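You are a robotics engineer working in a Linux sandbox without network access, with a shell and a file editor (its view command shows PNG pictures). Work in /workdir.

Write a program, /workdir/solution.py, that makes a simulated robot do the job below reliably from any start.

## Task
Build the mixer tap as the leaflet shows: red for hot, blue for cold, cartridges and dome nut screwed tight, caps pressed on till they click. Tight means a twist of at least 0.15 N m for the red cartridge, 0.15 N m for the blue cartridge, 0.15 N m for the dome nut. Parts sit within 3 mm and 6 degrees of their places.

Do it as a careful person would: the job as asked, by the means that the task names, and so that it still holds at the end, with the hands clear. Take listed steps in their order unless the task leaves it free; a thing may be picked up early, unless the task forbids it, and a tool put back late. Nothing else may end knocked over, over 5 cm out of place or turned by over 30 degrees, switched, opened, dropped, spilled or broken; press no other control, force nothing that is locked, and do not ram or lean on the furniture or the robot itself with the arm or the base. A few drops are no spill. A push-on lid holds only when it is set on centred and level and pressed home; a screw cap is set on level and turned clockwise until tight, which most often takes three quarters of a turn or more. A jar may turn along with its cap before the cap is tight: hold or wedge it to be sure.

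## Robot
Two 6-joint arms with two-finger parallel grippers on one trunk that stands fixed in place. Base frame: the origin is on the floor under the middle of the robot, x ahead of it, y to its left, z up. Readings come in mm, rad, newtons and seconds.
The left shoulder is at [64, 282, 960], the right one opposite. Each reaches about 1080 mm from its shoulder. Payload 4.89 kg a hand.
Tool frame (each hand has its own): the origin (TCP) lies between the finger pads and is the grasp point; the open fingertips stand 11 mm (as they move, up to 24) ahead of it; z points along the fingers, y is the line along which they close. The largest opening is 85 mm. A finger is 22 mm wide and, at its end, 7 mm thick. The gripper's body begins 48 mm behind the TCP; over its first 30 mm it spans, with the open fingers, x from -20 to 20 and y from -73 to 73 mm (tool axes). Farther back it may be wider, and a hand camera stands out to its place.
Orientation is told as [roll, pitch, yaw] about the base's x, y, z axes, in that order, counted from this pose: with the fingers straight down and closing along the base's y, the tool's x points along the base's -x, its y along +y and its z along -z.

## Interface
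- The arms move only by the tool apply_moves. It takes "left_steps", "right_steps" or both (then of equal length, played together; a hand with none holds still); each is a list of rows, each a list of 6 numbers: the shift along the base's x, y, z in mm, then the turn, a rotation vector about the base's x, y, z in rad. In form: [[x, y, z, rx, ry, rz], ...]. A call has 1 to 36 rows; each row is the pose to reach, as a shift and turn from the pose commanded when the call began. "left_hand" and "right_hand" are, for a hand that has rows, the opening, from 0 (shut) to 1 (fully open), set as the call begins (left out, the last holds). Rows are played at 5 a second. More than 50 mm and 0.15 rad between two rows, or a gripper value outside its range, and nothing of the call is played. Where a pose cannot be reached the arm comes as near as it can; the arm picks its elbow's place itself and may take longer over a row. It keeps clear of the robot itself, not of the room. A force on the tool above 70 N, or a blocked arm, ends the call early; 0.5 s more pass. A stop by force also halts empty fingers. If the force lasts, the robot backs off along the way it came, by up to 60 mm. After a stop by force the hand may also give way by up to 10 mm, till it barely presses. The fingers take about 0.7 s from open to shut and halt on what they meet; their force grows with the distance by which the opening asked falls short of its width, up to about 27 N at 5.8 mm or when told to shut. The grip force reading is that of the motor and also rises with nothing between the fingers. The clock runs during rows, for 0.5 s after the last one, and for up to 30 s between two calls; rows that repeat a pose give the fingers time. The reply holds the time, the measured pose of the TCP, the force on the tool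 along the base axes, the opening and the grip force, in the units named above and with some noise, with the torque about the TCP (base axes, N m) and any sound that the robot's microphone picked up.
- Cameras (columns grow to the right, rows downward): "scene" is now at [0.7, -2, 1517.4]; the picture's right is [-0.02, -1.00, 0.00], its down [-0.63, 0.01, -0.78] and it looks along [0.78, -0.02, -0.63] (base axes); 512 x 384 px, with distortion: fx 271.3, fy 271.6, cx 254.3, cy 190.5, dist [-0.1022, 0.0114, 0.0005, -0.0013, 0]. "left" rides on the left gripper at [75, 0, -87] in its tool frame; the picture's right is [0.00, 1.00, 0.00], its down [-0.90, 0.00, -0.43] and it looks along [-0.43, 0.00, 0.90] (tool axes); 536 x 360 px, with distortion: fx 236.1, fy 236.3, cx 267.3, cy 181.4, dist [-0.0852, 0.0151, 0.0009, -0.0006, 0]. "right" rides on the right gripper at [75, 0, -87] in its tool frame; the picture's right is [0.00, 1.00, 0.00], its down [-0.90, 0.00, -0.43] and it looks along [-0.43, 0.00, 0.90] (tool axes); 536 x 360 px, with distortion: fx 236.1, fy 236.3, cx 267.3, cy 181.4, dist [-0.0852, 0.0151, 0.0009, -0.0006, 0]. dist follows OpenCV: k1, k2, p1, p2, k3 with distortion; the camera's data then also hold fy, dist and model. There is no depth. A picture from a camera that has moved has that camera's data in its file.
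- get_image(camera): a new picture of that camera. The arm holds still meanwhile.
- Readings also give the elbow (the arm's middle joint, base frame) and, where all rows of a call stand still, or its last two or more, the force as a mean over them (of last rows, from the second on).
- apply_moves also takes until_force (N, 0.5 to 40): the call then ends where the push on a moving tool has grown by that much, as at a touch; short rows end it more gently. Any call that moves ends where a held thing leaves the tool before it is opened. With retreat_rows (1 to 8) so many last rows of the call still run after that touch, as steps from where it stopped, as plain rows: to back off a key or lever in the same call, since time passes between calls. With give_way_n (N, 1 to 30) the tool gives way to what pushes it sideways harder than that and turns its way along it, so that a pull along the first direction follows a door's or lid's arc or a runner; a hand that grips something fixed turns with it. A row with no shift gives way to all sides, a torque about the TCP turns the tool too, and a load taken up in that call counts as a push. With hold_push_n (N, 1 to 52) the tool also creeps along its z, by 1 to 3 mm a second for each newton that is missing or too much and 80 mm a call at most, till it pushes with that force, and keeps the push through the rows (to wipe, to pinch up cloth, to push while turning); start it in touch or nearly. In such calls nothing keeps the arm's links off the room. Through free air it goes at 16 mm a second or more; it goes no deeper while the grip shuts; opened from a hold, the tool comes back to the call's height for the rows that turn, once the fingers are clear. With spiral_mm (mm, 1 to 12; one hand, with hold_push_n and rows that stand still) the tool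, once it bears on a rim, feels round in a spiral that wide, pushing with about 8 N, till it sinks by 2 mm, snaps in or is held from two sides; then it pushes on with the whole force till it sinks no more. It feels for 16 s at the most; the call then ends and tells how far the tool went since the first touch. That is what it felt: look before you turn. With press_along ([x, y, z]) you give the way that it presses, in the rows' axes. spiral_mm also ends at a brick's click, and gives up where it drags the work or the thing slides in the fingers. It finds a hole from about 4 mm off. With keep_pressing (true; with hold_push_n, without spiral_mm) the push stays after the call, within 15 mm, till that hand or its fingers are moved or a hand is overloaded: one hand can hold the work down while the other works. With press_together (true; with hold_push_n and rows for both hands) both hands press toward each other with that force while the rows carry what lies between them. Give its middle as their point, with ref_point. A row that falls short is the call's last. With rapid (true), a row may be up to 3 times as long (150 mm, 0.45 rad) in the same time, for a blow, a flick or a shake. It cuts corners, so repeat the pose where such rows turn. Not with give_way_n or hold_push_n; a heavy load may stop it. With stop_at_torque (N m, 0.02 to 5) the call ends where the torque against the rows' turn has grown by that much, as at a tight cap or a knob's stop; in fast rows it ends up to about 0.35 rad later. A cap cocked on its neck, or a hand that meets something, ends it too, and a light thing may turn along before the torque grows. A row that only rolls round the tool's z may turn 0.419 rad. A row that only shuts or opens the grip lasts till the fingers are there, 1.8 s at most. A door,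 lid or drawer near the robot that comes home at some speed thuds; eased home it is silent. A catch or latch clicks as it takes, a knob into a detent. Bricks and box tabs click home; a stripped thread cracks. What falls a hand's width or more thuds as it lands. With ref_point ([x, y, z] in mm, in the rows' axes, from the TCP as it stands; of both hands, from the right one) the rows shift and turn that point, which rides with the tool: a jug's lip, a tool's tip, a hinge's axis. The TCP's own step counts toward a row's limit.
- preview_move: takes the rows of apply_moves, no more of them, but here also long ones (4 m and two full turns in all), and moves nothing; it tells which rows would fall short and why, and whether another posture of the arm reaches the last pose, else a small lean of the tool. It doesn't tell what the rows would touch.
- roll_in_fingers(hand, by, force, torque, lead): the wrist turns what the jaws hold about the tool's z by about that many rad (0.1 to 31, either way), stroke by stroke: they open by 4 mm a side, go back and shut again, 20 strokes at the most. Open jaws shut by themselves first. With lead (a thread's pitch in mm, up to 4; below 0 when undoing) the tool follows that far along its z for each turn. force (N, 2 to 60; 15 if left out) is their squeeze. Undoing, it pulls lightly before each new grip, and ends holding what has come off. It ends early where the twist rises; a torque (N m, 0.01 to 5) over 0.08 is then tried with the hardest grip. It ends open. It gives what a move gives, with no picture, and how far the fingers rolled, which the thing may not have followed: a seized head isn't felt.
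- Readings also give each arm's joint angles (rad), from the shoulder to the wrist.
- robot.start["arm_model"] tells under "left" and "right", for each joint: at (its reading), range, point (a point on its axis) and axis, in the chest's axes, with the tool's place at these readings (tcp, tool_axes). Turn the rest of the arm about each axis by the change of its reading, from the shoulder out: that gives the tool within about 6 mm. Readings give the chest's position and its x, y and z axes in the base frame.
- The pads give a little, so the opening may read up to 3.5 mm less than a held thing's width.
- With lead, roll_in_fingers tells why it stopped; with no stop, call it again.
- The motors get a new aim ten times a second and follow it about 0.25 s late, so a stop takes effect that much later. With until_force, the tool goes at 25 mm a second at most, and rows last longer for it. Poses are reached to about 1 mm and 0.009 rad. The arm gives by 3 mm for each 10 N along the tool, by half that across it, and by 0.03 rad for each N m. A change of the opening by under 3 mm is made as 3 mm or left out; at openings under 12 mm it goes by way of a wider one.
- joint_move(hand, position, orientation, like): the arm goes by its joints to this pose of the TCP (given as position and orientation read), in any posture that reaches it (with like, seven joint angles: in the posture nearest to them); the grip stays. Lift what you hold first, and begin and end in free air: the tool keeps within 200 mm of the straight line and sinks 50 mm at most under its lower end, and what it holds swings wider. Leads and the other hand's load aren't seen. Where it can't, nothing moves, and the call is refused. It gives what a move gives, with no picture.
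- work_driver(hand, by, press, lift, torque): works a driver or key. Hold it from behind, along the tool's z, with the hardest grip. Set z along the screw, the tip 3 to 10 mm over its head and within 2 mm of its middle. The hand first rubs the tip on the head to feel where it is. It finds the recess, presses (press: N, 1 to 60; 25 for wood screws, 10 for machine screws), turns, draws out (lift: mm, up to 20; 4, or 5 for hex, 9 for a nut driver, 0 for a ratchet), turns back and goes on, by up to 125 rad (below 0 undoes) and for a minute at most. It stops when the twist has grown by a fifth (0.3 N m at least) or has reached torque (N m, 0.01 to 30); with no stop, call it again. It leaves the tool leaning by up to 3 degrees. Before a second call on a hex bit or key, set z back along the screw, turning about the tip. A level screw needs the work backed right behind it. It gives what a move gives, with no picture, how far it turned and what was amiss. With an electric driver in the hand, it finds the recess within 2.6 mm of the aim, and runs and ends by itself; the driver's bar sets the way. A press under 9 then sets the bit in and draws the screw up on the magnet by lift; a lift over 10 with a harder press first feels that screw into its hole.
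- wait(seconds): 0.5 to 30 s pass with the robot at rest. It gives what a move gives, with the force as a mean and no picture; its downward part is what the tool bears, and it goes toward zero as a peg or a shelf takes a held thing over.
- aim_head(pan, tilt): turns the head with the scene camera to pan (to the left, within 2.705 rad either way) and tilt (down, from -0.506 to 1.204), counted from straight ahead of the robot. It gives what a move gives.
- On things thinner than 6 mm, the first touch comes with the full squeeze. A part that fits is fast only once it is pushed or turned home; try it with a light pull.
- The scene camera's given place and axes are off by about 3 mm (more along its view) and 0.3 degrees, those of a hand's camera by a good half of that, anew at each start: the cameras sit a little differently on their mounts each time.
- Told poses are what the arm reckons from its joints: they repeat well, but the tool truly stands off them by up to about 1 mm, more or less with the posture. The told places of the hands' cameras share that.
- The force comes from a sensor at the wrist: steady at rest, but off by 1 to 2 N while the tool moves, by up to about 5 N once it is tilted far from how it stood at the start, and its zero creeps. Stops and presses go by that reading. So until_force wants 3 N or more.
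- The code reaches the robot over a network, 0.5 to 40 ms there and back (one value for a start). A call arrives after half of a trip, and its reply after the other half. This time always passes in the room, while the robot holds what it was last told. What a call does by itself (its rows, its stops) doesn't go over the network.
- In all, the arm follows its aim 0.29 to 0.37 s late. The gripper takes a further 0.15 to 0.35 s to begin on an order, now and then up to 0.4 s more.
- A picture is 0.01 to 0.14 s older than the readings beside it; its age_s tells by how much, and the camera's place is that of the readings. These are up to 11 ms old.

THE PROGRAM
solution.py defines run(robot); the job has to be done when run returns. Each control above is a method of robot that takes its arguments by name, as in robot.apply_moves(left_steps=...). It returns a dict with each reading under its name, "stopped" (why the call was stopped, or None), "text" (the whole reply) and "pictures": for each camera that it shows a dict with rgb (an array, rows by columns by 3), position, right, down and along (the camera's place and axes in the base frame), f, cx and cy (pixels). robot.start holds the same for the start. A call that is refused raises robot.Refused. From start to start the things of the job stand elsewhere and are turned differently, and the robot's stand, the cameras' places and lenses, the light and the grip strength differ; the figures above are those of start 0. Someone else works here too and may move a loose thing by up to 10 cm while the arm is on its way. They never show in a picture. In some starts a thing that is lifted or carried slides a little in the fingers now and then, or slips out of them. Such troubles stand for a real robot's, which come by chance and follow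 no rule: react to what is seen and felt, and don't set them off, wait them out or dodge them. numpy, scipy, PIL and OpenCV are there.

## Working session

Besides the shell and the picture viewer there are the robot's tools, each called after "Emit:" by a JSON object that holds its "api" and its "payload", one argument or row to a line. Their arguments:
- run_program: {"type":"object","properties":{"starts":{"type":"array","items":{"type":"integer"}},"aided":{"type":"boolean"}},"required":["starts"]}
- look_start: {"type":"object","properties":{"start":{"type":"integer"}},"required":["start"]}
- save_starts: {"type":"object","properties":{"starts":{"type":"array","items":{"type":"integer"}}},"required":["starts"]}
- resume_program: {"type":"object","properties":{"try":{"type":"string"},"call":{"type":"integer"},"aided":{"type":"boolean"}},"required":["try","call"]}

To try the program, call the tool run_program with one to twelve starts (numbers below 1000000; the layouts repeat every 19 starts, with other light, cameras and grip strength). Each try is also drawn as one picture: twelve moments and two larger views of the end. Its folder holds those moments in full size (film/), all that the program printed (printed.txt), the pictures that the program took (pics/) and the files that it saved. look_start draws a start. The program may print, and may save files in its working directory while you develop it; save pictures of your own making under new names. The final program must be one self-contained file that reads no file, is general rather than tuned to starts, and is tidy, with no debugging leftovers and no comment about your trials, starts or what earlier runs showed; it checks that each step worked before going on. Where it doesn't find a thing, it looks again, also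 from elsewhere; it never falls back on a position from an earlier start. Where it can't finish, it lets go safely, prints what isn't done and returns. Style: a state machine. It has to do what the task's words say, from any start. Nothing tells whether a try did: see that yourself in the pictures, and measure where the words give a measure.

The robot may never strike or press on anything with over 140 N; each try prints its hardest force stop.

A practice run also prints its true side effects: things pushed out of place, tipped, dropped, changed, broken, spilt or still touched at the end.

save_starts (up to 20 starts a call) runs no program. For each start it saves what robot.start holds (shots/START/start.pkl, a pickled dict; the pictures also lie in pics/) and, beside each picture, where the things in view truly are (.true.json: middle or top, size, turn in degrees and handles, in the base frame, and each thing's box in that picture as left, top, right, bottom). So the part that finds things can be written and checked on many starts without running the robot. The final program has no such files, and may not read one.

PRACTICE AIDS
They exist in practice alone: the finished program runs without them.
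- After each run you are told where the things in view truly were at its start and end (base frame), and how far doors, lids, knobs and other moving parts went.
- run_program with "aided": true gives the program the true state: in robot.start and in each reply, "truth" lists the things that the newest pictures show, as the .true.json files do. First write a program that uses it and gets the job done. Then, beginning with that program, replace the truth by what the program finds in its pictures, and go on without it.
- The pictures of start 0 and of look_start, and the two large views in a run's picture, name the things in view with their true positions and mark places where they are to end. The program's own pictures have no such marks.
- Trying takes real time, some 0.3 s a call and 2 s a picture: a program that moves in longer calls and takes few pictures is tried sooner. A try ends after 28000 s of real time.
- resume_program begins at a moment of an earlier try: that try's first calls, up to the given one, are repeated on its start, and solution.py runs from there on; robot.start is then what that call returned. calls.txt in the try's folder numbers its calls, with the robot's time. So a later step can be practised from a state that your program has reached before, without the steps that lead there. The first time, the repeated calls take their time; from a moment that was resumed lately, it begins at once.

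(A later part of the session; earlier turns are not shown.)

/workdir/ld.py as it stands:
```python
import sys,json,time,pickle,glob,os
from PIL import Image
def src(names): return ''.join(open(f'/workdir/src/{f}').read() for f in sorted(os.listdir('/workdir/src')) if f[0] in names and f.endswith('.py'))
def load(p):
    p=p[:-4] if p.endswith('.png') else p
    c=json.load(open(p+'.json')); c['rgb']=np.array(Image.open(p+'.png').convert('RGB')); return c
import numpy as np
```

```bash
cd /workdir; cat src/f_job.py
```

```text
# ---------------------------------------------------------------- the job


MOST_SETBACKS = 8
MOST_STROKES = 60
HEIGHT_TOLERANCE = 2.5
HEADING_TOLERANCE = math.radians(2.5)
SNUG_TWIST, TIGHT_TWIST = 0.13, 0.26
CAP_PUSH = 20.0
SWINGS = (0.0, 0.4, -0.4, 0.8, -0.8, 1.3, -1.3)


class State(Enum):
    LOCATE = auto()
    CALIBRATE = auto()
    SURVEY = auto()
    CHOOSE = auto()
    SEARCH = auto()
    APPROACH = auto()
    GRIP = auto()
    CARRY = auto()
    LOWER = auto()
    SEAT = auto()
    CLICK = auto()
    START_THREAD = auto()
    SCREW = auto()
    RELEASE = auto()
    CHECK = auto()
    RETAKE = auto()
    ALIGN = auto()
    ADVANCE = auto()
    DROPPED = auto()
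    RECOVER = auto()
    GIVE_UP = auto()
    END = auto()


class Job:
    """The state machine. Each state is the method of its name, which gives the next state."""

    def __init__(self, robot):
        self.robot = robot
        self.arms = [Arm(robot, "left"), Arm(robot, "right")]
        self.body = None
        self.trays = []
        self.loose = []         # the parts that lie about
        self.stands = []        # columns for what the spout lay on
        self.done = 0           # steps of the leaflet
        self.begin_step()

    def begin_step(self):
        self.setbacks = 0
        self.blocks = []        # columns for what the fingers have met
        self.tried = []         # where the hand has gone for the part
        self.grasp = None
        self.hold = None        # where the held part's foot lies in the tool's axes
        self.turned = 0.0       # the held part's yaw from the tool's
        self.last_seen = None
        self.placed = False     # whether the part may be on the tap
        self.fastened = False   # whether it has clicked or come tight
        self.level = 0.0        # its foot's height on the tap
        self.yaw = 0.0          # its yaw there

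    def run(self):
        state = State.LOCATE
        while state is not State.END:
            try:
                state = getattr(self, state.name.lower())()
            except (Trouble, self.robot.Refused) as trouble:
                remedy = State.DROPPED if isinstance(trouble, Slipped) and self.hold is not None else State.RECOVER
                state = State.END if state is State.GIVE_UP else self.setback(trouble, remedy)

    def setback(self, reason, remedy):
        print(f"Step {self.done + 1}, {self.kind.name}: {reason}")
        self.setbacks += 1
        return remedy if self.setbacks <= MOST_SETBACKS else State.GIVE_UP

    # -- what is where

    @property
    def step(self):
        return LEAFLET[self.done]

    @property
    def kind(self):
        return self.step.kind

    @property
    def target(self):
        """Where the hand takes the present part's foot."""
        return self.body.point(self.step.place, self.step.seat + self.kind.short)

    @property
    def foot(self):
        """Where the held part's foot is."""
        return self.arm.position + self.arm.axes @ self.hold

    def tap_columns(self, steps):
        parts = [Part(step.kind, self.body.point(step.place, step.seat), self.body.front) for step in LEAFLET[:steps]]
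        return self.body.columns() + [column for part in parts for column in part.columns()]

    def columns(self, without=None):
        """All that stands in the hand's way."""
        loose = [column for part in self.loose if part is not without for column in part.columns()]
        return self.tap_columns(self.done + self.placed) + self.stands + self.blocks + loose

    def around_target(self):
        return [column for column in self.columns() if apart(column, self.target) > 5]

    def beside_target(self):
        """What stands to either side of the present place, which leaves out the spout's arm."""
        return [column for column in self.columns()
                if abs((at_height(column, 0) - self.target) @ heading(self.body.yaw)) > 5]

    @property
    def clear(self):
        """The height above which nothing stands."""
        return max(column[3] for column in self.columns()) + 12

    def aloft(self, pose):
        hanging = 0.0 if self.hold is None else -(pose.axes @ self.hold)[2]
        return pose.level_with(self.clear + max(hanging, 36.0))

    def riding(self):
        """Points of the fingers and of what they hold, in the tool's axes."""
        points = [finger_points(self.arm.opening)]
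        if self.hold is not None:
            axes = Pose(None, 0.0, self.grasp.pose.tilt).axes
            points += [self.hold + (offset * heading(self.turned) + radius * heading(a) + height * UP) @ axes
                       for offset, radius, top in self.kind.columns for a in np.arange(0, 6.2, 0.4)
                       for height in np.linspace(top - 20 if offset else 0, top, 4)]
        return np.vstack(points)

    def candidates(self):
        return [part for part in self.loose
                if part.kind is self.kind and sum(apart(part.foot, spot) < 10 for spot in self.tried) < 3]

    def placing_pose(self):
        yaws = placing_yaws(self.kind, self.body, self.turned)
        cost, pose = best_pose(self.arm, self.kind.width, self.target, self.hold, yaws, self.grasp.pose.tilt,
                               self.around_target(), self.step.mouth + 8 - self.target[2])
        if cost == math.inf:
            raise Trouble("the hand can't bring it to its place")
        return pose

    # -- moves

    def use(self, arm):
        for other in self.arms:
            if other is not arm:
                other.park()
        self.arm = arm

    def rise(self):
        above = self.aloft(self.arm.pose)
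        if self.arm.position[2] < above.at[2] - 3:
            self.arm.travel(above, stride=20)

    def fly(self, goal, **options):
        """Rises clear of everything and goes to a pose up there."""
        self.rise()
        self.arm.travel(goal, **options)

    def swing(self, axis, hold, last, tilt, lead, **options):
        """Swings the hand about a part's axis to the yaw last. Gives whether it was stopped and how far it turned."""
        arm = self.arm
        first = arm.unwound(arm.pose)
        path = [holding(at_height(axis, max(axis[2] + lead * (yaw - first), self.step.seat)), hold, yaw, tilt)
                for yaw in np.linspace(first, last, int(abs(last - first) / 0.005) + 2)[1:]]
        stopped = arm.follow(path, **options)
        return stopped, first - arm.unwound(arm.pose)

    def let_go(self):
        self.last_seen, self.yaw = self.foot, self.arm.pose.yaw + self.turned
        self.placed, self.hold = apart(self.foot, self.target) < 50, None
        self.arm.set_fingers(self.kind.width + FINGER_ROOM)

    def free_hand(self):
        """Leaves what the hand holds on the tap, or else where it came from."""
        arm = self.arm
        if self.hold is not None:
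            if apart(self.foot, self.target) > 8 or self.foot[2] > self.step.mouth:
                back = holding(self.grasp.part.foot, self.hold, self.grasp.pose.yaw, self.grasp.pose.tilt)
                self.fly(self.aloft(back))
                arm.feel(back.raised(-3), 3.0, 5)
            self.let_go()
        elif self.placed and arm.position[2] < self.clear + 30:
            arm.set_fingers(max(arm.opening, self.kind.width + FINGER_ROOM))

    # -- measurements

    def measure_body(self, near):
        """Measures the body with the working hand, from as near to a pose as it can. Tells whether that worked."""
        swings, tried = SWINGS[:3] if self.kind is SPOUT else SWINGS, []
        for pose in dot_lookouts(self.arm, self.aloft(near), self.body, self.riding(), self.columns(), swings):
            if all(apart(pose.at, other.at) + 100 * abs(pose.yaw - other.yaw) > 60 for other in tried):
                tried.append(pose)
                self.fly(pose)
                view = self.arm.look()
                pixels = dot_pixels(view, self.body)
                body = None if pixels is None else fit_body(view, pixels, self.body)
                if body is not None:
                    self.body = body
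                    return True
                if len(tried) == 5:
                    break
        return False

    def touch(self, pose, opening, force):
        """Comes down with the fingertips towards a pose. Gives how far above it they are stopped."""
        arm = self.arm
        self.fly(self.aloft(pose), opening=opening)
        if not arm.feel(pose.raised(10), 5.0, 5):
            arm.feel(pose.raised(-9 - 0.3 * force), 1.0, force)
        excess = arm.position[2] - pose.at[2]
        self.rise()
        return excess

    def scan(self, point, swing=0.0):
        """Looks down on a spot with the hand on that side."""
        self.use(max(self.arms, key=lambda arm: arm.sign * point[1]))
        self.fly(overhead(self.arm, point, 200, swing), opening=0)
        self.note_parts()

    def note_parts(self):
        """Brings the list of loose parts up to date with a new picture."""
        finder = Finder(self.arm.look(), self.arm.opening, self.tap_columns(self.done))
        seen = finder.parts(self.body)
        for old in self.loose:
            twin = next((new for new in seen if apart(new.foot, old.foot) < 15), None)
            if twin is None and (not finder.would_show(old) or finder.find_again(old, 3)):
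                seen.append(old)
            elif twin is not None and twin.kind is not old.kind and not finder.would_show(twin):
                seen[seen.index(twin)] = old
        self.loose = seen

    def spout_heading(self):
        hub = self.body.point(POST, next(step.seat for step in LEAFLET if step.kind is SPOUT))
        for swing in SWINGS[:5]:
            self.fly(overhead(self.arm, hub + 50 * heading(self.body.front), self.clear + 70, swing), opening=0)
            yaw, score = Finder(self.arm.look(), 0).best_yaw(SPOUT, hub)
            if score > LOOKS[SPOUT].least:
                return hub, yaw
        raise Trouble("the spout's arm can't be seen")

    # -- states

    def locate(self):
        """Finds the body and the trays with the head's camera."""
        for arm in self.arms:
            arm.park()
        for pan in (0.0, 0.35, -0.35):
            self.robot.aim_head(pan=pan, tilt=0.7)
            scene = View(self.robot.get_image(camera="scene")["pictures"]["scene"], USUAL_WORKTOP)
            body, self.trays = find_body(scene), find_trays(scene) or self.trays
            if body is not None:
                self.body = body
                break
        if self.body is None:
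            return self.setback("the mixer body can't be found", State.GIVE_UP)
        return State.CALIBRATE

    def calibrate(self):
        """Finds how a hand's camera sits, and how high the worktop is for that arm."""
        arm = next((arm for arm in self.arms if not arm.calibrated), None)
        if arm is None:
            return State.CHECK if self.placed else State.SURVEY
        self.use(arm)
        middle = at_height(self.body.dots().mean(0), 165)
        bearing = arm.posture(Pose(middle, 0.0, 0.0))[2]
        shots = []
        for yaw in bearing + np.array([-2.5, -1.25, 0.0, 1.25, 2.5]):
            near = Pose(middle + 40 * heading(yaw), yaw, 0.0)
            pose = next(dot_lookouts(arm, near, self.body, finger_points(0), self.columns(), SWINGS[:3]), None)
            if pose is not None:
                self.fly(pose, opening=0)
                view = arm.look()
                pixels = dot_pixels(view, self.body)
                if pixels is not None:
                    shots.append((view.picture, pixels))
        if len(shots) < 3:
            raise Trouble("the body's dots can't be seen")
        _, body, worktop, misfit = fit_mount(shots, self.body, arm.worktop, 30.0)
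        if misfit > 0.6 + 0.1 * self.setbacks:
            raise Trouble("the pictures of the body don't agree")
        self.body = body
        arm.set_worktop(worktop)
        excess = self.touch(touching_pose(arm, body.point(POST, PLATE_TOP, 80), 0, ANY_YAW, self.columns()), 0, 4)
        if abs(excess) > 8:
            raise Trouble("the plate is not felt where it was seen")
        arm.set_worktop(worktop + excess)
        arm.mount, self.body, _, _ = fit_mount(shots, body, arm.worktop, 0.01)
        arm.calibrated = True
        return State.CALIBRATE

    def survey(self):
        for tray in sorted(self.trays, key=lambda tray: -self.arm.sign * tray[1]):
            self.scan(tray)
        return State.CHOOSE

    def choose(self):
        """Picks out a part for this step, rather a clear match in a tray than a doubtful one beside it."""
        grasps = [plan_grasp(self.arms, part, self.body, self.target, self.columns(part), self.clear)
                  for part in self.candidates()]
        if not grasps:
            return State.SEARCH
        self.grasp = min(grasps, key=lambda grasp: grasp.cost + 40 * (grasp.part.foot[2] == 0) - 30 * grasp.part.score)
        if self.grasp.arm is None:
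            self.blocks = []
            raise Trouble("no hand can take it")
        self.use(self.grasp.arm)
        return State.APPROACH

    def search(self):
        """Looks where the part was last, then at the trays, round the tap and along the worktop."""
        plate = self.body.point(POST, 0, PLATE_MIDDLE)
        row = [plate + (0, across, 0) for across in (0, 150, 300, 450, -150, -300, -450)]
        spots = [self.last_seen] * (self.last_seen is not None) + self.trays + row
        for swing in (0.0, 1.5, -1.5):
            for spot in spots:
                self.scan(spot, swing)
                if self.candidates():
                    return State.CHOOSE
        return self.setback("it can't be found", State.GIVE_UP)

    def approach(self):
        """Looks at the part from above and again from just over it."""
        arm, kind, self.last_seen = self.arm, self.kind, self.grasp.part.foot
        self.tried.append(self.last_seen)
        self.fly(self.aloft(self.grasp.pose), opening=kind.width + FINGER_ROOM)
        self.note_parts()
        part = next((part for part in self.loose if part.kind is kind and apart(part.foot, self.last_seen) < 15), None)
        if part is None:
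            return self.setback("it is not where it was", State.SEARCH)
        grasp = plan_grasp([arm], part, self.body, self.target, self.columns(part), self.clear)
        if grasp.arm is None:
            return self.setback("this hand can't take it", State.CHOOSE)
        self.fly(self.aloft(grasp.pose))
        arm.feel(grasp.pose.raised(kind.height + 12 - kind.grip), 5.0, 6)
        seen = Finder(arm.look(), arm.opening).find_again(part, 8)
        self.loose.remove(part)
        if seen is None:
            return self.setback("it is not there on a closer look", State.SEARCH)
        self.loose.append(seen)
        yaw = grasp.pose.yaw + (wrap(seen.yaw - part.yaw, 2 * math.pi / kind.faces) if kind.faces else 0.0)
        pose = holding(seen.foot, nominal_hold(kind, grasp.pose.tilt), yaw, grasp.pose.tilt)
        self.grasp = grasp._replace(part=seen, pose=pose)
        arm.travel(pose.level_with(arm.position[2] - 3))
        return State.GRIP

    def grip(self):
        """Goes down round the part, shuts the fingers and lifts it a little."""
        arm, kind, part, pose = self.arm, self.kind, self.grasp.part, self.grasp.pose
        if arm.feel(pose, 4.0, 6) and arm.position[2] > pose.at[2] + 2.5:
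            tips = [arm.position + arm.axes @ (0, side * (arm.opening / 2 + 3), tip_length(arm.opening)) for side in (-1, 1)]
            self.blocks += [(x, y, 1, z + 3) for x, y, z in tips]
            self.rise()
            return self.setback("the fingers met something on the way down", State.CHECK if self.placed else State.CHOOSE)
        arm.settle()
        arm.set_fingers(kind.squeeze)
        if kind.faces > 2 and 0 < arm.opening - kind.width - 2 < 4:
            # The fingers stand on two corners.
            turn = -math.copysign(math.pi / kind.faces, arm.posture(pose)[1])
            part.yaw, pose = part.yaw + turn, holding(part.foot, nominal_hold(kind, pose.tilt), pose.yaw + turn, pose.tilt)
            arm.set_fingers(kind.width + FINGER_ROOM)
            arm.travel(pose)
            arm.set_fingers(kind.squeeze)
        if abs(arm.opening + 1 - kind.width) > 3.5:
            arm.set_fingers(kind.width + FINGER_ROOM)
            self.rise()
            return self.setback("the fingers did not get it", State.CHECK if self.placed else State.CHOOSE)
        self.hold = (part.foot - arm.position) @ arm.axes * (1, 0, 1)
        self.turned = part.yaw - arm.pose.yaw
        self.loose = [other for other in self.loose if apart(other.foot, part.foot) > 15]
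        if kind is SPOUT and not self.placed:
            self.stands += [(x, y, radius, 42) for x, y, radius, _ in part.columns()]
        on_tap, self.placed = self.placed, False
        if not arm.feel(pose.raised(40 if kind is SPOUT else 12), 4.0, 8):
            return State.CARRY
        if on_tap:
            return State.SEAT
        self.let_go()
        return self.setback("it can't be lifted", State.SEARCH)

    def carry(self):
        """Takes the part over the tap and measures the body on the way."""
        self.rise()
        start, goal = self.arm.pose, self.aloft(self.placing_pose())
        if self.kind is SPOUT:
            # Its long arm swings round in front, clear of what stands behind the trays.
            front = (start.at + goal.at) / 2 - (80, 0, 0)
            self.arm.travel(start._replace(at=front), goal._replace(at=front))
        if not self.measure_body(goal):
            raise Trouble("the body's dots can't be seen")
        return State.LOWER

    def lower(self):
        """Brings the part down, slowly over the mouth of its place, until it meets something."""
        pose, mouth = self.placing_pose(), self.step.mouth - self.target[2]
        self.fly(self.aloft(pose))
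        self.arm.snapped = False
        if self.arm.feel(pose.raised(mouth + 10), 5.0, 5) or self.arm.feel(pose.raised(-7), 1.5, 5):
            return State.SEAT
        return self.setback("it met nothing at its place", State.CARRY)

    def seat(self):
        """Helps a part in that is held up. One that has slid in the fingers seems to stay a little high."""
        if self.foot[2] > self.target[2] + 1.5:
            self.arm.feel_round()
        if self.foot[2] > self.target[2] + min(4 + 2 * self.setbacks, 10):
            return self.setback("it did not go in", State.CARRY)
        return State.START_THREAD if self.kind.threaded else State.CLICK if self.kind in CAPS else State.RELEASE

    def click(self):
        if not self.arm.snapped:
            self.arm.feel(self.arm.pose.raised(-16), 1.0, CAP_PUSH)
        self.fastened = self.arm.snapped
        return State.RELEASE

    def start_thread(self):
        """Gives the part its first turn with the grip that brought it."""
        arm, tilt, foot = self.arm, self.grasp.pose.tilt, at_height(self.target, self.foot[2])
        self.hold = (foot - arm.position) @ arm.axes * (1, 0, 1)
        last = stroke_end(arm, self.kind, foot, self.hold, arm.unwound(arm.pose), tilt, self.around_target(), -1)
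        _, turn = self.swing(foot, self.hold, last, tilt, THREAD_LEAD, turn=0.1, stop_at_torque=SNUG_TWIST)
        self.level = max(min(foot[2], self.target[2]) - THREAD_LEAD * turn, self.step.seat)
        self.let_go()
        return State.SCREW

    def screw(self):
        """Turns the part stroke by stroke, quickly until it is snug and then slowly until it is tight."""
        kind = self.kind
        strokes = plan_strokes(self.arms, self.arm, kind, self.target, self.around_target())
        if strokes.arm is None:
            raise Trouble("no hand can turn it")
        arm, tilt, hold = strokes.arm, strokes.tilt, nominal_hold(kind, strokes.tilt)
        around = apart(arm.position + arm.axes @ hold, self.target) < 5 and arm.position[2] < self.clear + 20
        if not around or abs(tilt - arm.pose.tilt) > 0.02:
            self.rise()
            self.use(arm)
            yaw = (strokes.first + strokes.last) / 2
            self.measure_body(holding(self.target, hold, yaw, tilt))
            entry = holding(at_height(self.target, self.level), hold, yaw, tilt)
            self.fly(self.aloft(entry), opening=kind.width + FINGER_ROOM)
            if arm.feel(entry, 4.0, 6):
                raise Trouble("the fingers met something on the way down")
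        to_go, stops = (self.level - self.step.seat) / THREAD_LEAD + 4 * math.pi, 0
        for _ in range(MOST_STROKES):
            foot = at_height(self.target, self.level)
            first = min(strokes.first, strokes.last + 3.0) if stops else strokes.first
            first -= (first - self.yaw - math.pi / 2) % (math.pi / 3) if kind.faces else 0.0
            self.swing(foot, hold, first, tilt, 0.0)
            arm.settle()
            arm.set_fingers(0)
            if stops:
                stopped, turn = self.swing(foot, hold, max(strokes.last, first - 1.0), tilt, THREAD_LEAD,
                                           turn=0.03, stop_at_torque=TIGHT_TWIST)
            else:
                stopped, turn = self.swing(foot, hold, strokes.last, tilt, THREAD_LEAD, turn=0.1, stop_at_torque=SNUG_TWIST)
            loaded = arm.twist_about(foot)
            arm.set_fingers(kind.width + FINGER_ROOM)
            self.level, self.yaw = max(self.level - THREAD_LEAD * turn, self.step.seat), arm.pose.yaw - math.pi / 2
            to_go, stops = to_go - turn, stops + 1 if stopped else 0
            self.fastened = stops > 2 or (stops == 2 and abs(loaded - arm.twist_about(foot)) > 0.19)
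            if self.fastened or to_go < 0:
                break
        self.rise()
        return State.CHECK

    def release(self):
        self.let_go()
        self.rise()
        return State.CHECK

    def check(self):
        """Feels for the part's top. A cap that has not clicked is pressed home with the same move."""
        step, kind, (opening, top) = self.step, self.kind, self.kind.gauge
        self.measure_body(self.arm.pose._replace(at=self.target))
        seat = self.body.point(step.place, step.seat)
        pose = touching_pose(self.arm, seat + top * UP, opening, ANY_YAW, self.around_target())
        excess = self.touch(pose, opening, 1.4 * CAP_PUSH if kind in CAPS and not self.fastened else 4)
        self.level = step.mouth if kind is SEAL else step.seat + excess
        if excess < -HEIGHT_TOLERANCE or (kind is SEAL and not Finder(self.arm.look(), opening).sees_seal(seat)):
            self.placed = self.fastened = False
            return self.setback("it is not on the tap", State.SEARCH)
        if kind.threaded and excess < kind.short - 2 and not (self.fastened and excess < HEIGHT_TOLERANCE):
            return self.setback("it is not tight yet", State.SCREW)
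        if excess > HEIGHT_TOLERANCE:
            return self.setback(f"it stands {excess:.0f} mm too high", State.RETAKE)
        return State.ALIGN if kind in (SPOUT, NUT) else State.ADVANCE

    def retake(self):
        """Comes over a part that has not gone down on the tap, to set it on anew."""
        part, self.fastened = Part(self.kind, at_height(self.target, self.level), self.yaw), False
        grasp = plan_grasp([self.arm], part, self.body, self.target, self.beside_target(), self.clear)
        if grasp.arm is None:
            raise Trouble("the hand can't take it off again")
        self.grasp = grasp
        self.fly(self.aloft(grasp.pose), opening=self.kind.width + FINGER_ROOM)
        return State.GRIP

    def align(self):
        """Sees that the spout points out over the plate's front, and else leads it there between the fingers."""
        hub, yaw = self.spout_heading()
        error = wrap(yaw - self.body.front)
        if abs(error) < HEADING_TOLERANCE:
            return State.ADVANCE
        arm, opening, turn = self.arm, 2 * TUBE_RADIUS + FINGER_ROOM, -np.clip(error, -0.5, 0.5)
        spot = hub + 55 * (heading(yaw) + TUBE_SLOPE * UP) - TUBE_RADIUS * UP
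        pose = touching_pose(arm, spot, opening, (yaw, yaw + math.pi), self.beside_target())
        self.fly(self.aloft(pose), opening=opening)
        if not arm.feel(pose, 4.0, 6):
            arm.feel(holding(hub, (hub - pose.at) @ pose.axes, pose.yaw + turn, pose.tilt), 2.0, 8)
            arm.set_fingers(2 * TUBE_RADIUS)
            arm.set_fingers(opening)
        self.rise()
        return self.setback(f"the spout pointed {math.degrees(error):.0f} degrees off", State.ALIGN)

    def advance(self):
        if self.step is LEAFLET[-1]:
            for arm in self.arms:
                arm.park()
            print("The tap is built.")
            return State.END
        self.done += 1
        self.begin_step()
        return State.CHOOSE

    def dropped(self):
        self.let_go()
        return State.CHECK if self.placed else State.SEARCH

    def recover(self):
        self.free_hand()
        return State.LOCATE

    def give_up(self):
        print("Not done:", ", ".join(step.kind.name for step in LEAFLET[self.done:]))
        self.free_hand()
        for arm in self.arms:
            arm.park()
        return State.END


def run(robot):
    Job(robot).run()
```

```bash
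cd /workdir; cat src/c_see.py; cat src/e_parts.py
```

```text
# ---------------------------------------------------------------- seeing


def lens_pixels(lens, points):
    """Where points, given in a camera's axes, fall in its picture."""
    depth = np.maximum(points[..., 2], 1.0)
    x, y = np.clip(points[..., 0] / depth, -1.9, 1.9), np.clip(points[..., 1] / depth, -1.9, 1.9)
    k1, k2, p1, p2, k3 = lens["dist"]
    r2 = x * x + y * y
    gain = 1 + r2 * (k1 + r2 * (k2 + r2 * k3))
    return np.stack([lens["f"] * (x * gain + 2 * p1 * x * y + p2 * (r2 + 2 * x * x)) + lens["cx"],
                     lens["fy"] * (y * gain + p1 * (r2 + 2 * y * y) + 2 * p2 * x * y) + lens["cy"]], -1)


class View:
    """A picture, with its camera's place corrected by mount (a shift in mm and a turn in mrad)."""

    def __init__(self, picture, worktop, mount=np.zeros(6)):
        self.picture = picture
        self.rgb = np.asarray(picture["rgb"])
        axes = np.array([picture["right"], picture["down"], picture["along"]], float).T
        self.eye = np.array(picture["position"], float) - worktop * UP + axes @ mount[:3]
        self.axes = axes @ Rotation.from_rotvec(mount[3:] * 1e-3).as_matrix()

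    def project(self, points):
        return lens_pixels(self.picture, (points - self.eye) @ self.axes)

    def colours(self, points):
        """The colours seen at a table of points; not a number outside the picture."""
        pixels = self.project(points).astype(np.float32)
        return cv2.remap(self.rgb.astype(np.float32), pixels[..., 0], pixels[..., 1], cv2.INTER_LINEAR,
                         borderValue=(np.nan,) * 4)


def level_grid(centre, half, step):
    ticks = np.arange(-half, half + step / 2, step)
    return np.stack([*np.meshgrid(ticks, ticks, indexing="ij"), np.zeros((len(ticks), len(ticks)))], -1) + centre


def peaks(score, size, least, most):
    """The indices of a table's highest local maxima, best first."""
    found = np.argwhere((score == ndimage.maximum_filter(score, size)) & (score > least))
    return [tuple(index) for index in sorted(found, key=lambda index: -score[tuple(index)])[:most]]


def redness(rgb):
    return (rgb[..., 0] - rgb[..., 1:].max(-1)) / (rgb.sum(-1) + 20)


def blueness(rgb):
    return (rgb[..., 2] - rgb[..., :2].max(-1)) / (rgb.sum(-1) + 20)


def greenness(rgb):
    return (rgb[..., 1] - rgb[..., 0]) / (rgb.sum(-1) + 20)


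BENCH_MIDDLE = np.array([750.0, 0.0, 0.0])
BENCH_HALF = 700.0


def find_body(view):
    """Roughly finds the body by the red and the blue dot on its plain, dark plate."""
    grid = level_grid(at_height(BENCH_MIDDLE, DOT_HEIGHT), BENCH_HALF, 2.0)
    rgb = np.nan_to_num(view.colours(grid))
    tints = [ndimage.gaussian_filter(tint(rgb), 2.5) for tint in (redness, blueness)]
    best, best_score = None, 0.0
    for red in peaks(tints[0], 11, 0.05, 25):
        for blue in peaks(tints[1], 11, 0.05, 12):
            span = grid[blue] - grid[red]
            misfit = abs(np.linalg.norm(span) - (COLD - HOT))
            if misfit > 15:
                continue
            yaw = math.atan2(span[1], span[0])
            body = Body(*(grid[red] + span / 2 + DOT_TO_AXIS * heading(yaw + math.pi / 2))[:2], yaw)
            plate = view.colours(np.array([[body.point(along, PLATE_TOP, front) for along in range(-40, 41, 8)]
                                           for front in (55, 65, 75, 85)])).reshape(-1, 3)
            grey = plate.sum(1) + 20
            plain = np.median(np.ptp(plate, axis=1) / grey) + np.median(np.abs(grey / np.median(grey) - 1))
            score = min(tints[0][red], tints[1][blue], 0.15) + 0.15 - plain - 0.004 * misfit
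            if score > best_score and np.median(grey) < 330:
                best, best_score = body, score
    return best


def dot_pixel(view, guess, tint):
    """The middle of one of the plate's dots in a picture; None unless it is seen whole."""
    centre = guess
    for half in (26, 16, 16):
        grid = level_grid(centre, half, 0.25)
        rgb = view.colours(grid)
        shade = np.nan_to_num(tint(rgb))
        core = shade > 0.6 * np.percentile(shade, 95)
        labels, count = ndimage.label(core)
        if not count or np.percentile(shade, 95) < 0.08:
            return None
        core = labels == 1 + np.argmax(np.bincount(labels.ravel())[1:])
        centre = grid[core].mean(0)
    radius = np.linalg.norm(grid - centre, axis=-1)
    if np.isnan(rgb[radius < 15]).any():
        return None
    plate, paint = np.median(rgb[(radius > 13) & (radius < 15)], axis=0), np.median(rgb[radius < 8], axis=0)
    chroma = paint - plate - (paint - plate) @ plate / (plate @ plate) * plate
    share = np.nan_to_num((rgb - plate) @ chroma / (chroma @ chroma))
    weight = np.clip(2 * share - 0.5, 0, 1) * (radius < 14)
    centre = (grid * weight[..., None]).sum((0, 1)) / weight.sum()
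    spread = np.linalg.eigvalsh(np.cov((grid - centre)[..., :2].reshape(-1, 2).T, aweights=weight.ravel()))
    sizes = 4 * np.sqrt(spread)
    return view.project(centre) if abs(sizes.mean() - DOT_SIZE) < 3 and np.ptp(sizes) < 1.0 else None


def dot_pixels(view, body):
    """Both dots in a picture, looked for where the body is believed to be and then everywhere."""
    for search in (False, True):
        guess = find_body(view) if search else body
        if guess is not None:
            pixels = [dot_pixel(view, dot, tint) for dot, tint in zip(guess.dots(), (redness, blueness))]
            if all(pixel is not None for pixel in pixels):
                return np.array(pixels)
    return None


def fit_body(view, pixels, body):
    """The body's pose that explains its dots in one picture."""
    def misfit(x):
        return np.r_[(view.project(Body(*x[:3]).dots() + x[3] * UP) - pixels).ravel(), 0.1 * x[3]]
    fit = least_squares(misfit, np.r_[body, 0.0], x_scale=(1, 1, 0.01, 1))
    return Body(*fit.x[:3]) if np.abs(fit.fun).max() < 0.8 else None


def fit_mount(shots, body, worktop, worktop_doubt):
    """A hand camera's mount, the body's pose and the worktop's height from several pictures of the dots."""
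    def misfit(x):
        seen = [View(picture, x[9], x[:6]).project(Body(*x[6:9]).dots()) - pixels for picture, pixels in shots]
        return np.r_[np.ravel(seen), 0.15 * x[:6] / (1.5, 1.5, 2.5, 4, 4, 4), 0.15 * (x[9] - worktop) / worktop_doubt]
    fit = least_squares(misfit, np.r_[np.zeros(6), body, worktop], x_scale="jac")
    return fit.x[:6], Body(*fit.x[6:9]), fit.x[9], np.abs(fit.fun).max()


def find_trays(view):
    """The middles of the green and blue-green trays."""
    grid = level_grid(at_height(BENCH_MIDDLE, TRAY_FLOOR), BENCH_HALF, 5.0)
    rgb = np.nan_to_num(view.colours(grid))
    green = greenness(rgb) > 0.08
    labels, count = ndimage.label(ndimage.binary_opening(ndimage.binary_fill_holes(green), iterations=2))
    patches = [grid[labels == label + 1] for label in range(count)]
    return [(patch.min(0) + patch.max(0)) / 2 for patch in patches if len(patch) > 500 and patch[:, 0].min() < 900]

# ---------------------------------------------------------------- finding parts


ROUND, FAR, NEAR = (0.0, math.pi), (0.0, 1.4), (math.pi, 1.4)
ZOOM = 3
SIGHT = 230.0

# An edge that a part shows: a level circle or polygon, or only its arc on the far or the near side.
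Rim = namedtuple("Rim", "radius height arc sides", defaults=(ROUND, 0))
# How a part looks: its edges, circles on it with a test of their colour, and the least edge score of a match.
Looks = namedtuple("Looks", "rims paints least")


def lift(rgb, ground):
    return np.log((rgb.sum(-1) + 20) / (ground.sum(-1) + 20))


def is_red(rgb, ground):
    return redness(rgb) > 0.16


def is_blue(rgb, ground):
    return blueness(rgb) > 0.08


def is_grey(rgb, ground):
    return (np.ptp(rgb, axis=-1) < 0.11 * (rgb.sum(-1) + 20)) & (greenness(rgb) < 0.055)


def is_mirror(rgb, ground):
    return is_grey(rgb, ground) & (lift(rgb, ground) > 0.0) & (np.ptp(lift(rgb, ground), axis=-1)[:, None] > 0.3)


def is_shaded(rgb, ground):
    return lift(rgb, ground) < 0.1


def is_black(rgb, ground):
    return is_grey(rgb, ground) & (lift(rgb, ground) < -0.2)


def is_white(rgb, ground):
    return is_grey(rgb, ground) & (lift(rgb, ground) > 0.5)


def is_cream(rgb, ground):
    return (blueness(rgb) < -0.025) & (blueness(rgb) > -0.16) & (redness(rgb) < 0.08) & (lift(rgb, ground) > 0.45)


CARTRIDGE_RIMS = (Rim(4.0, 64.5), Rim(10.6, 27.0, NEAR), Rim(13.2, 19.0, FAR, 6), Rim(13.0, 10.5, NEAR, 6))
HANDLE_RIMS = (Rim(4.7, 22.2), Rim(20.3, 20.7, FAR, 8), Rim(22.4, 10.7, NEAR, 8))
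CAP_RIMS = (Rim(9.7, 10.8), Rim(9.3, 0.0, NEAR))

# Where two kinds match at one place, the earlier one is taken.
LOOKS = {
    RED_CARTRIDGE: Looks(CARTRIDGE_RIMS, {Rim(8, 28): is_red}, 0.23),
    BLUE_CARTRIDGE: Looks(CARTRIDGE_RIMS, {Rim(8, 28): is_blue}, 0.23),
    HANDLE: Looks(HANDLE_RIMS, {Rim(12, 21): is_cream}, 0.42),
    RING: Looks((Rim(17.9, 4.7, FAR), Rim(17.6, -0.3, NEAR), Rim(10.6, 5.0)), {Rim(14, 5): is_white}, 0.42),
    COVER: Looks((Rim(5.2, 28.0), Rim(19.8, 26.5)), {Rim(12, 27): is_grey}, 0.42),
    SPOUT: Looks((Rim(17.6, 36.0), Rim(11.8, 36.0)), {Rim(14.5, 36): is_grey}, 0.24),
    RED_CAP: Looks(CAP_RIMS, {Rim(5, 12): is_red}, 0.32),
    BLUE_CAP: Looks(CAP_RIMS, {Rim(5, 12): is_blue}, 0.32),
    SEAL: Looks((Rim(4.3, 8.3), Rim(9.3, 7.3, FAR), Rim(9.5, 1.7, NEAR)), {Rim(7, 8): is_black}, 0.36),
    NUT: Looks((Rim(12.8, 17.7, FAR), Rim(14.3, 14.8)), {Rim(7, 20): is_mirror, Rim(16, 6, NEAR): is_shaded}, 0.24),
}


def face_height(kind):
    return next(iter(LOOKS[kind].paints)).height


def rim_points(rim, feet, yaws, eye, count):
    """Points along a rim for each of some feet and yaws."""
    middle, half = rim.arc
    away = np.arctan2(feet[:, 1] - eye[1], feet[:, 0] - eye[0])[:, None]
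    angles = away + middle + np.linspace(-half, half, int(count * half / math.pi), endpoint=rim.arc != ROUND)
    radii = rim.radius / (np.cos(wrap(angles - np.reshape(yaws, (-1, 1)), 2 * math.pi / rim.sides)) if rim.sides else 1)
    return feet[:, None] + np.stack([radii * np.cos(angles), radii * np.sin(angles), 0 * angles + rim.height], -1)


def tube_lines(foot, yaws, eye):
    """The two outlines of the spout's arm for each of some yaws."""
    offsets = np.linspace(35, 110, 16)[:, None]
    ways = np.array([heading(yaw) for yaw in yaws])[:, None] + TUBE_SLOPE * UP
    axis = foot + UP + offsets * ways
    across = np.cross(axis - eye, ways)
    across *= TUBE_RADIUS / np.linalg.norm(across, axis=-1, keepdims=True)
    return [axis + across, axis - across]


class Finder:
    """Matches the parts' edges and paints against a hand camera's picture, leaving out the hand and some columns."""

    def __init__(self, view, opening, columns=()):
        self.view = view
        self.bright = 1.9 * np.percentile(view.rgb.sum(-1), 35)
        tone = np.log(cv2.resize(view.rgb, None, fx=ZOOM, fy=ZOOM, interpolation=cv2.INTER_CUBIC) + np.float32(15))
        tone = cv2.GaussianBlur(tone, (0, 0), 0.75 * ZOOM)
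        dx, dy = (cv2.Sobel(tone, -1, *order, scale=ZOOM / 8) for order in ((1, 0), (0, 1)))
        free = np.ones(tone.shape[:2], np.float32)
        hidden = [lens_pixels(view.picture, (piece - CAMERA_AT) @ CAMERA_AXES) for piece in hand_pieces(opening)]
        hidden += [view.project(np.array([(x, y, z) + radius * heading(a) for a in np.arange(0, 6.2, 0.4)
                                          for z in (PLATE_TOP, top)])) for x, y, radius, top in columns]
        for corners in hidden:
            cv2.fillConvexPoly(free, cv2.convexHull(np.int32(corners * ZOOM + 1)), 0)
        free[[0, -1]], free[:, [0, -1]] = 0, 0
        self.slopes = np.dstack([(dx * dx).mean(-1), (dx * dy).mean(-1), (dy * dy).mean(-1), free]) * free[..., None]

    def at(self, pixels):
        column, row = np.moveaxis((pixels * ZOOM + ZOOM / 2).astype(int), -1, 0)
        return self.slopes[row.clip(0, self.slopes.shape[0] - 1), column.clip(0, self.slopes.shape[1] - 1)]

    def shows(self, points):
        return self.at(self.view.project(points))[..., 3] > 0

    def edge_score(self, lines):
        """How well the picture's edges run along all of some lines: near 0 for chance, and 1 at best."""
        scores = []
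        for line in lines:
            pixels = self.view.project(line)
            xx, xy, yy, free = np.moveaxis(self.at(pixels), -1, 0)
            tx, ty = np.moveaxis(np.gradient(pixels, axis=-2), -1, 0)
            along = np.abs(xx * tx * tx + 2 * xy * tx * ty + yy * ty * ty) / (tx * tx + ty * ty + 1e-9)
            along, across = np.sqrt(along), np.sqrt(np.abs(xx + yy - along))
            scores.append(((across - along) / (across + along + 0.1)).mean(-1) / np.maximum(free.mean(-1), 0.6))
        return 0.7 * np.mean(scores, axis=0) + 0.3 * np.min(scores, axis=0)

    def score(self, kind, feet, yaws=None, count=48):
        """The edge score of a part at each of some feet; without yaws its polygons count as circles."""
        rims = [rim._replace(radius=rim.radius * 1.04, sides=0) if rim.sides and yaws is None else rim
                for rim in LOOKS[kind].rims]
        return self.edge_score([rim_points(rim, feet, yaws, self.view.eye, count) for rim in rims])

    def colours(self, rim, feet):
        pixels = self.view.project(rim_points(rim, feet, 0.0, self.view.eye, round(12 * math.pi / rim.arc[1])))
        column, row = np.moveaxis((pixels + 0.5).astype(int), -1, 0)
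        height, width, _ = self.view.rgb.shape
        return self.view.rgb[row.clip(0, height - 1), column.clip(0, width - 1)].astype(float)

    def ground(self, kind, feet):
        return self.colours(Rim(kind.width / 2 + 9, 0), feet)

    def painted(self, kind, feet):
        """Whether a part at each of some feet would have its colours, and no white appliance under it."""
        ground = np.median(self.ground(kind, feet), axis=1, keepdims=True)
        shares = [test(self.colours(rim, feet), ground).mean(-1) for rim, test in LOOKS[kind].paints.items()]
        return (np.min(shares, axis=0) > 0.6) & ~(is_grey(ground, None) & (ground.sum(-1) > self.bright))[:, 0]

    def best_yaw(self, kind, foot):
        """The yaw that fits a part at foot best, and its score."""
        if kind is SPOUT:
            yaws = np.radians(np.arange(0, 360, 0.5))
            scores = self.edge_score(tube_lines(foot, yaws, self.view.eye))
        else:
            yaws = np.radians(np.arange(0, 360 / kind.faces))
            scores = self.score(kind, np.tile(foot, (len(yaws), 1)), yaws, 96)
        return yaws[np.argmax(scores)], scores.max()

    def refine(self, kind, foot, reach):
        """The best match for a part within reach of foot."""
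        yaw = None
        for half, step in ((reach, 1.0), (1.2, 0.2)):
            feet = level_grid(foot, half, step).reshape(-1, 3)
            scores = self.score(kind, feet, yaw)
            foot = feet[np.argmax(scores)]
            yaw = self.best_yaw(kind, foot)[0] if kind.faces else 0.0
        return Part(kind, foot, yaw, scores.max())

    def matches(self, kind, centre, half, least):
        """The matches for a kind of part around centre, best first."""
        grid = level_grid(centre, half, 2.0)
        feet, scores = grid.reshape(-1, 3), np.zeros(grid.shape[:2])
        tried = np.flatnonzero(self.shows(feet + face_height(kind) * UP))
        tried = tried[self.painted(kind, feet[tried])]
        scores.flat[tried] = self.score(kind, feet[tried], count=24)
        found = [self.refine(kind, grid[index], 2.0) for index in peaks(scores, 7, 0.5 * least, 12)]
        found = [part for part in found if part.score > least and self.painted(kind, part.foot[None])[0]]
        return sorted(found, key=lambda part: -part.score)

    def grounded(self, part, body):
        """The match, moved along the line of sight to the height of what it stands on."""
        kind, feet = part.kind, part.foot[None]
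        if body.underlies(part.foot):
            height = PLATE_TOP
        elif np.mean(greenness(self.ground(kind, feet)) > 0.03) > 0.3:
            on_stand = kind is RING and np.median(greenness(self.colours(Rim(4, 5), feet))) < 0.03
            height = kind.rest if on_stand else TRAY_FLOOR
        else:
            height = 0.0
        if height == part.foot[2]:
            return part
        sight = part.foot + face_height(kind) * UP - self.view.eye
        return self.refine(kind, part.foot + sight * (height - part.foot[2]) / sight[2], 2.0)

    def parts(self, body):
        """All loose parts in sight."""
        found = []
        for kind, looks in LOOKS.items():
            for part in self.matches(kind, at_height(self.view.eye, kind.rest), SIGHT, looks.least):
                part = self.grounded(part, body)
                taken = body.columns() + [column for other in found for column in other.columns()]
                painted_on = kind in CAPS and min(apart(part.foot, dot) for dot in body.dots()) < 8
                armless = kind is SPOUT and self.best_yaw(kind, part.foot)[1] < looks.least
                occupied = any(apart(part.foot, column) < column[2] + kind.width / 4 for column in taken)
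                part.score -= 0.0 if self.would_show(part) else 0.1
                if part.score > looks.least and not (painted_on or armless or occupied):
                    found.append(part)
        return found

    def would_show(self, part):
        """Whether a part's place lies in plain sight."""
        outline = [part.foot + 0.8 * part.kind.width * heading(a) + height * UP
                   for a in np.arange(0, 6.2, 0.5) for height in (0, face_height(part.kind))]
        return apart(part.foot, self.view.eye) < 0.7 * SIGHT and self.shows(np.array(outline)).all()

    def find_again(self, part, reach):
        """The match for a known part near its place, or None."""
        kind, least = part.kind, 0.7 * LOOKS[part.kind].least
        for seen in self.matches(kind, part.foot, reach, least):
            if kind is SPOUT and self.best_yaw(kind, seen.foot)[1] < LOOKS[kind].least:
                seen.yaw = part.yaw
            return seen
        return None

    def sees_seal(self, foot):
        """Whether a valve's bore shows rubber rather than brass."""
        return np.median(blueness(self.colours(Rim(7, 8, FAR), foot[None]))) > -0.17
```

```bash
cd /workdir; cat lg.py ds.py pj.py sub.py t_parts.py; ls runs; ls runs/016_start25 runs/016_start25/pics | head -40
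```

```text
import sys,re
# lg.py run pattern before after [nth]
run,pat,b,a=sys.argv[1],sys.argv[2],int(sys.argv[3]),int(sys.argv[4]); nth=int(sys.argv[5]) if sys.argv[5:] else 0
L=open(f'/workdir/runs/{run}/log.txt').read().split('\n')
i=[k for k,l in enumerate(L) if re.search(pat,l)][nth]
for l in L[max(0,i-b):i+a+1]:
    l=re.sub(r'-?0\.0(?=[,\]])','0',l); l=re.sub(r' T\[.*?\]','',l); l=l.replace("'",'').replace('the force on the tool changed by as much as was as','FORCE').replace(', ',',')
    l=re.sub(r'stopped in row (\d+) \(\w+ hand\):',r'STOP\1',l); l=re.sub(r'; the commanded.*?(?=\[|$)','',l)
    print(l[:190])
# data set of pictures with truth
from pj import *
exec(src('abcd'))
KINDS = {k.name: k for k in (SEAL, RED_CARTRIDGE, BLUE_CARTRIDGE, COVER, HANDLE, RED_CAP, BLUE_CAP, RING, SPOUT, NUT)}
def truth_parts(truth,KINDS=KINDS):
    out = []
    for t in truth or []:
        if t['name'] in KINDS:
            k = KINDS[t['name']]; y = math.radians(t.get('yaw', 0)); p = at_height(t['centre'], t['foot_top_z'][0] - 860)
            if k.name=='swivel spout': y -= math.pi / 2; p -= 66 * heading(y); p[2] += 1
            if abs(p[2] - k.rest) < 2: p[2] = k.rest
            q=Part(k, p, y); q.tilt=t.get('tilt',0); out.append(q)
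    return out
def entries(runs):
    out=[]
    for r in runs:
        P=[e for e in pics(r) if e['camera']!='scene']
        cal={}
        for e in P:
            if e['state']!='survey' or any(e['mount']): cal[e['camera']]=(e['mount'],e['worktop'])
        for e in P:
            if e['camera'] in cal: e['mount'],e['worktop2']=cal[e['camera']]; out.append(e)
    return out
def view_of(e,V=View): return V(load(e['file']),e['worktop2'],np.array(e['mount']))
RUNS=sorted(r for r in os.listdir('/workdir/runs') if r[:3]>='013' and os.path.exists(f'/workdir/runs/{r}/pics.json'))
def crop(v,p,half,s):
    u=v.project(p); M=np.array([[-s,0,half+s*u[0]],[0,-s,half+s*u[1]]],float)
    im=cv2.warpAffine(v.rgb,M,(2*half,2*half),flags=cv2.INTER_CUBIC)
    return (255*(im/255.)**0.7).astype(np.uint8).copy(),M
# helper: list pictures of a run in order with their pics.json entry
from ld import *
import numpy as np
def pics(run):
    d=f'/workdir/runs/{run}'
    J=json.load(open(d+'/pics.json'))
    files=sorted([f for f in os.listdir(d+'/pics') if f.endswith('.png') and not f.startswith('000_')],key=lambda f:int(f.split('_')[0]))
    out=[]; k=0
    for f in files:
        c=json.load(open(d+'/pics/'+f[:-4]+'.json'))
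        for i in range(k,len(J)):
            e=J[str(i)]
            if e['camera'] in f and (e['camera']=='scene' or np.linalg.norm(np.array(e['at'])+[0,0,e['worktop']]+np.array(e['axes'])@[75,0,-87]-c['position'])<6):
                e['file']=d+'/pics/'+f; e['i']=i; e['run']=run; out.append(e); k=i+1; break
    return out
def sub(path, old, new):
    path='/workdir/src/'+path
    s=open(path).read()
    assert s.count(old)==1, (path, s.count(old), old)
    open(path,'w').write(s.replace(old,new))
from ds import *
exec(src('e'))
from multiprocessing import Pool
cv2.setNumThreads(1)
E=[e for e in entries([r for r in RUNS if not sys.argv[1:] or r[:3] in sys.argv[1:]]) if e['at'][2]>150 and e['hold'] is None and e['truth']]
E=[e for e in E if e['state'] in('survey','search') and e['at'][2]>190][::2]+[e for e in E if e['state'] in('pick','approach')][1::2]
def tap(e):
    b=Body(*e['body']); 
    return b.columns()+[c for s in LEAFLET[:e['done']] for c in Part(s.kind,b.point(s.place,s.seat),b.front).columns()]
def one(e):
    v=view_of(e); f=Finder(v,e['w'],tap(e)); T=truth_parts(e['truth']); out=[]
    C=f.parts(Body(*e['body']))
    for p in C:
        near=[t for t in T if np.linalg.norm(t.foot-p.foot)<5 and t.kind is p.kind]
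        other=[t['name'] for t in e['truth'] if apart(t['centre'],p.foot)<(25 if t['name'] in KINDS else 0.5*max(t.get('size',[20,20])[:2]))]
        out.append((p.kind.name,bool(near),p.score,e['run'],e['i'],p.foot.round(),other[:2]))
    for t in T:
        if t.foot[2]<20 and t.tilt<10 and f.would_show(t) and all(np.linalg.norm(t.foot-p.foot)>=5 or p.kind is not t.kind for p in C):
            out.append((t.kind.name,'miss',f.refine(t.kind,t.foot,2).score,e['run'],e['i'],t.foot.round(),bool(f.painted(t.kind,t.foot[None])[0])))
    return out
t0=time.time()
with Pool(2) as P: O=sum(P.map(one,E),[])
print(len(E),time.time()-t0)
pickle.dump(O,open('/tmp/O.pkl','wb'))
for k in LOOKS:
    t=sorted(o[2] for o in O if o[0]==k.name and o[1] is True); F=sorted([o for o in O if o[0]==k.name and o[1] is False],key=lambda o:-o[2]); M=[o for o in O if o[0]==k.name and o[1]=='miss']
    print(k.name,'true',len(t),np.round(np.percentile(t,[0,10,50]),2),'false',len(F),'miss',len(M))
    for o in F[:3]+M[:2]: print('    ',o[1],round(o[2],2),*o[3:])
002_start0
003_start1
004_start8
005_start8
006_start8
007_start8
008_start8
009_start8
010_start8
011_start8
012_start13
012_start2
013_start0
013_start1
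013_start14
013_start3
013_start4
013_start5
014_start0
014_start14
014_start2
014_start3
015_start1
015_start15
015_start7
016_start20
016_start21
016_start22
016_start23
016_start24
016_start25
016_start26
016_start27
016_start28
016_start29
runs/016_start25:
calls.txt
film
film.png
log.txt
pics
pics.json
printed.txt
solution.py
state_138.pkl
state_201.pkl
state_226.pkl
state_251.pkl
state_275.pkl
state_280.pkl
state_283.pkl
state_288.pkl
state_291.pkl
state_296.pkl
state_38.pkl
state_62.pkl
state_87.pkl
sum.json

runs/016_start25/pics:
000_left.json
000_left.png
000_right.json
000_right.png
000_scene.json
000_scene.png
004_scene.json
004_scene.png
007_left.json
007_left.png
009_left.json
009_left.png
012_left.json
012_left.png
014_left.json
```

```bash
cd /workdir; cat runs/016_start25/printed.txt | head -30; python lg.py 016_start25 'closer look' 12 6; echo; cat runs/016_start29/printed.txt | head; python lg.py 016_start29 '== survey' 0 12
```

```text
Step 8, tap handle: it is not there on a closer look
Step 8, tap handle: it is not there on a closer look
Step 8, tap handle: it is not there on a closer look
Step 8, tap handle: it can't be found
Not done: tap handle, red handle cap, blue handle cap, glide ring, swivel spout, glide ring, dome nut
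273 t630.1 l 6r [0.2,0.1,-22.3,0,0,0] {until_force: 5} > [787.2,64.9,994.1] [-0.005,-0.002,-0.344] F[-0.1,-0.6,-0.5] w14.8  
274 t633.5 l 22r [0,0,-20.2,0,0,0] {until_force: 4} > [786.5,64.7,984.7] [-0.005,0,-0.344] F[-0.2,-0.2,0.5] w14.8 STOP14 FORCEked; the  
275 t634.7 l 3r [0,0,32.2,0,0,0]  > [786.8,64.7,1016.9] [0.004,0.002,-0.344] F[0.4,-0.3,-0.5] w14.8  
   gauge 0.2
== advance 6 tap handle
== choose 7 tap handle
== approach 7 tap handle
276 t636.3 l 5r [-15.0,98.4,0,-0.1,-0.1,-0.4] {left_hand: 0.73} > [772.1,163.7,1016.4] [-0.005,-0.086,-0.768] F[-0.1,0.1,-0.6] w62.4  
277 pic #44 tap handle [773.0,162.0,875.0] yaw 179.0 tilt 0 rel [1.03e+01 1.00e-01 1.41e+02]
278 t639.0 l 2r [-0.4,-0.8,0.2,0,0,0]  > [771.4,162.9,1017.1] [0,-0.091,-0.785] F[-0.4,0.2,-0.7] w62.4  
279 t643.8 l 21r [0.1,-0.1,-96.8,0,0,0] {until_force: 6} > [771.6,163.2,920.8] [0,-0.091,-0.785] F[0,-0.2,-0.3] w62.4  
280 pic #45 tap handle [773.0,162.0,875.0] yaw 179.0 tilt 0 rel [ 2.3  0.1 45.8]
# Step 8,tap handle: it is not there on a closer look
== search 7 tap handle
281 t645.9 l 6r [0,0.6,96.7,0,0,0]  > [771.7,163.2,1016.7] [0,-0.091,-0.785] F[0,-0.4,-1.0] w62.4  
282 t647.5 l 5r [30.3,-11.5,43.5,0,0.1,0.5] {left_hand: 0.0} > [801.5,151.5,1060.3] [0.004,0,-0.335] F[0.2,0,-0.7] w0.0  
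283 pic #46 tap handle [773.0,162.0,875.0] yaw 179.0 tilt 0 rel [ 30.4  -0.2 185.3]
   [(tap hand,[774.0,161.0,4.0],0.65),(glide ri,[733.0,-270,12.0],0.56),(red hand,[673.0,-365.0,4.0],0.61),(blue han,[673.0,-309.0,4.0],0.53),(dome nut,[734.0,-339.0,4.0],0.38),(glide ri,[73
== choose 7 tap handle

Step 7, tap handle: it can't be found
Not done: tap handle, tap handle, red handle cap, blue handle cap, glide ring, swivel spout, glide ring, dome nut
== survey 0 rubber seal
34 t74.1 r 8r [84.3,-260.5,44.9,0,0,-0.2] {right_hand: 0.0} > [781.4,-275.5,1059.8] [0.005,-0.001,0.171] F[-0.2,0.5,0.1] w0.0  
35 pic #11 rubber seal [675.0,-250,868.0] yaw 180.0 tilt 0 rel [100.7  42.3 191.9]
36 t79.2 r 10r [-331.7,-144.8,60,0,0,-0.2]  > [450,-419.5,1119.6] [-0.002,0,0] F[0.1,0.6,-0.4] w0.0  
37 t81.8 l 10r [326.8,-181.5,-60.1,0,0,-0.2] {left_hand: 0.0} > [777.1,237.9,1061.4] [0,-0.002,-0.217] F[0.5,0.4,2.2] w0.0  
38 pic #12 rubber seal [675.0,-195.0,868.0] yaw 180.0 tilt 0 rel [   6.9 -444.7  193.4]
   [([0.8,0.3,-2.2,-3.6,0.4,2.3],np.float64(861.06)),([-0.7,-1.2,2.0,-3.8,1.7,-0.2],np.float64(859.86))] [777.42 -12.12  -1.54]
   [(red cart,[785.0,240,4.0],0.37),(blue car,[695.0,240,4.0],0.37),(chrome c,[696.0,160,4.0],0.68),(chrome c,[696.0,320,4.0],0.67),(chrome c,[784.0,162.0,4.0],0.5),(chrome c,[784.0,319.0,4.
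== choose 0 rubber seal
39 t86.6 l 10r [-326.9,181.7,59.9,0,0,0.2]  > [450.2,419.4,1120.6] [-0.002,-0.002,-0.003] F[0.2,0.5,2.4] w0.0  
== approach 0 rubber seal
40 t89.0 r 9r [224.5,224.8,-106.9,0,0,0.2] {right_hand: 0.41} > [674.6,-194.6,1012.9] [0.005,-0.002,0.167] F[0.5,0.2,-0.6] w34.6  
41 pic #13 rubber seal [675.0,-195.0,868.0] yaw 180.0 tilt 0 rel [ -0.   -1.2 144.9]
```

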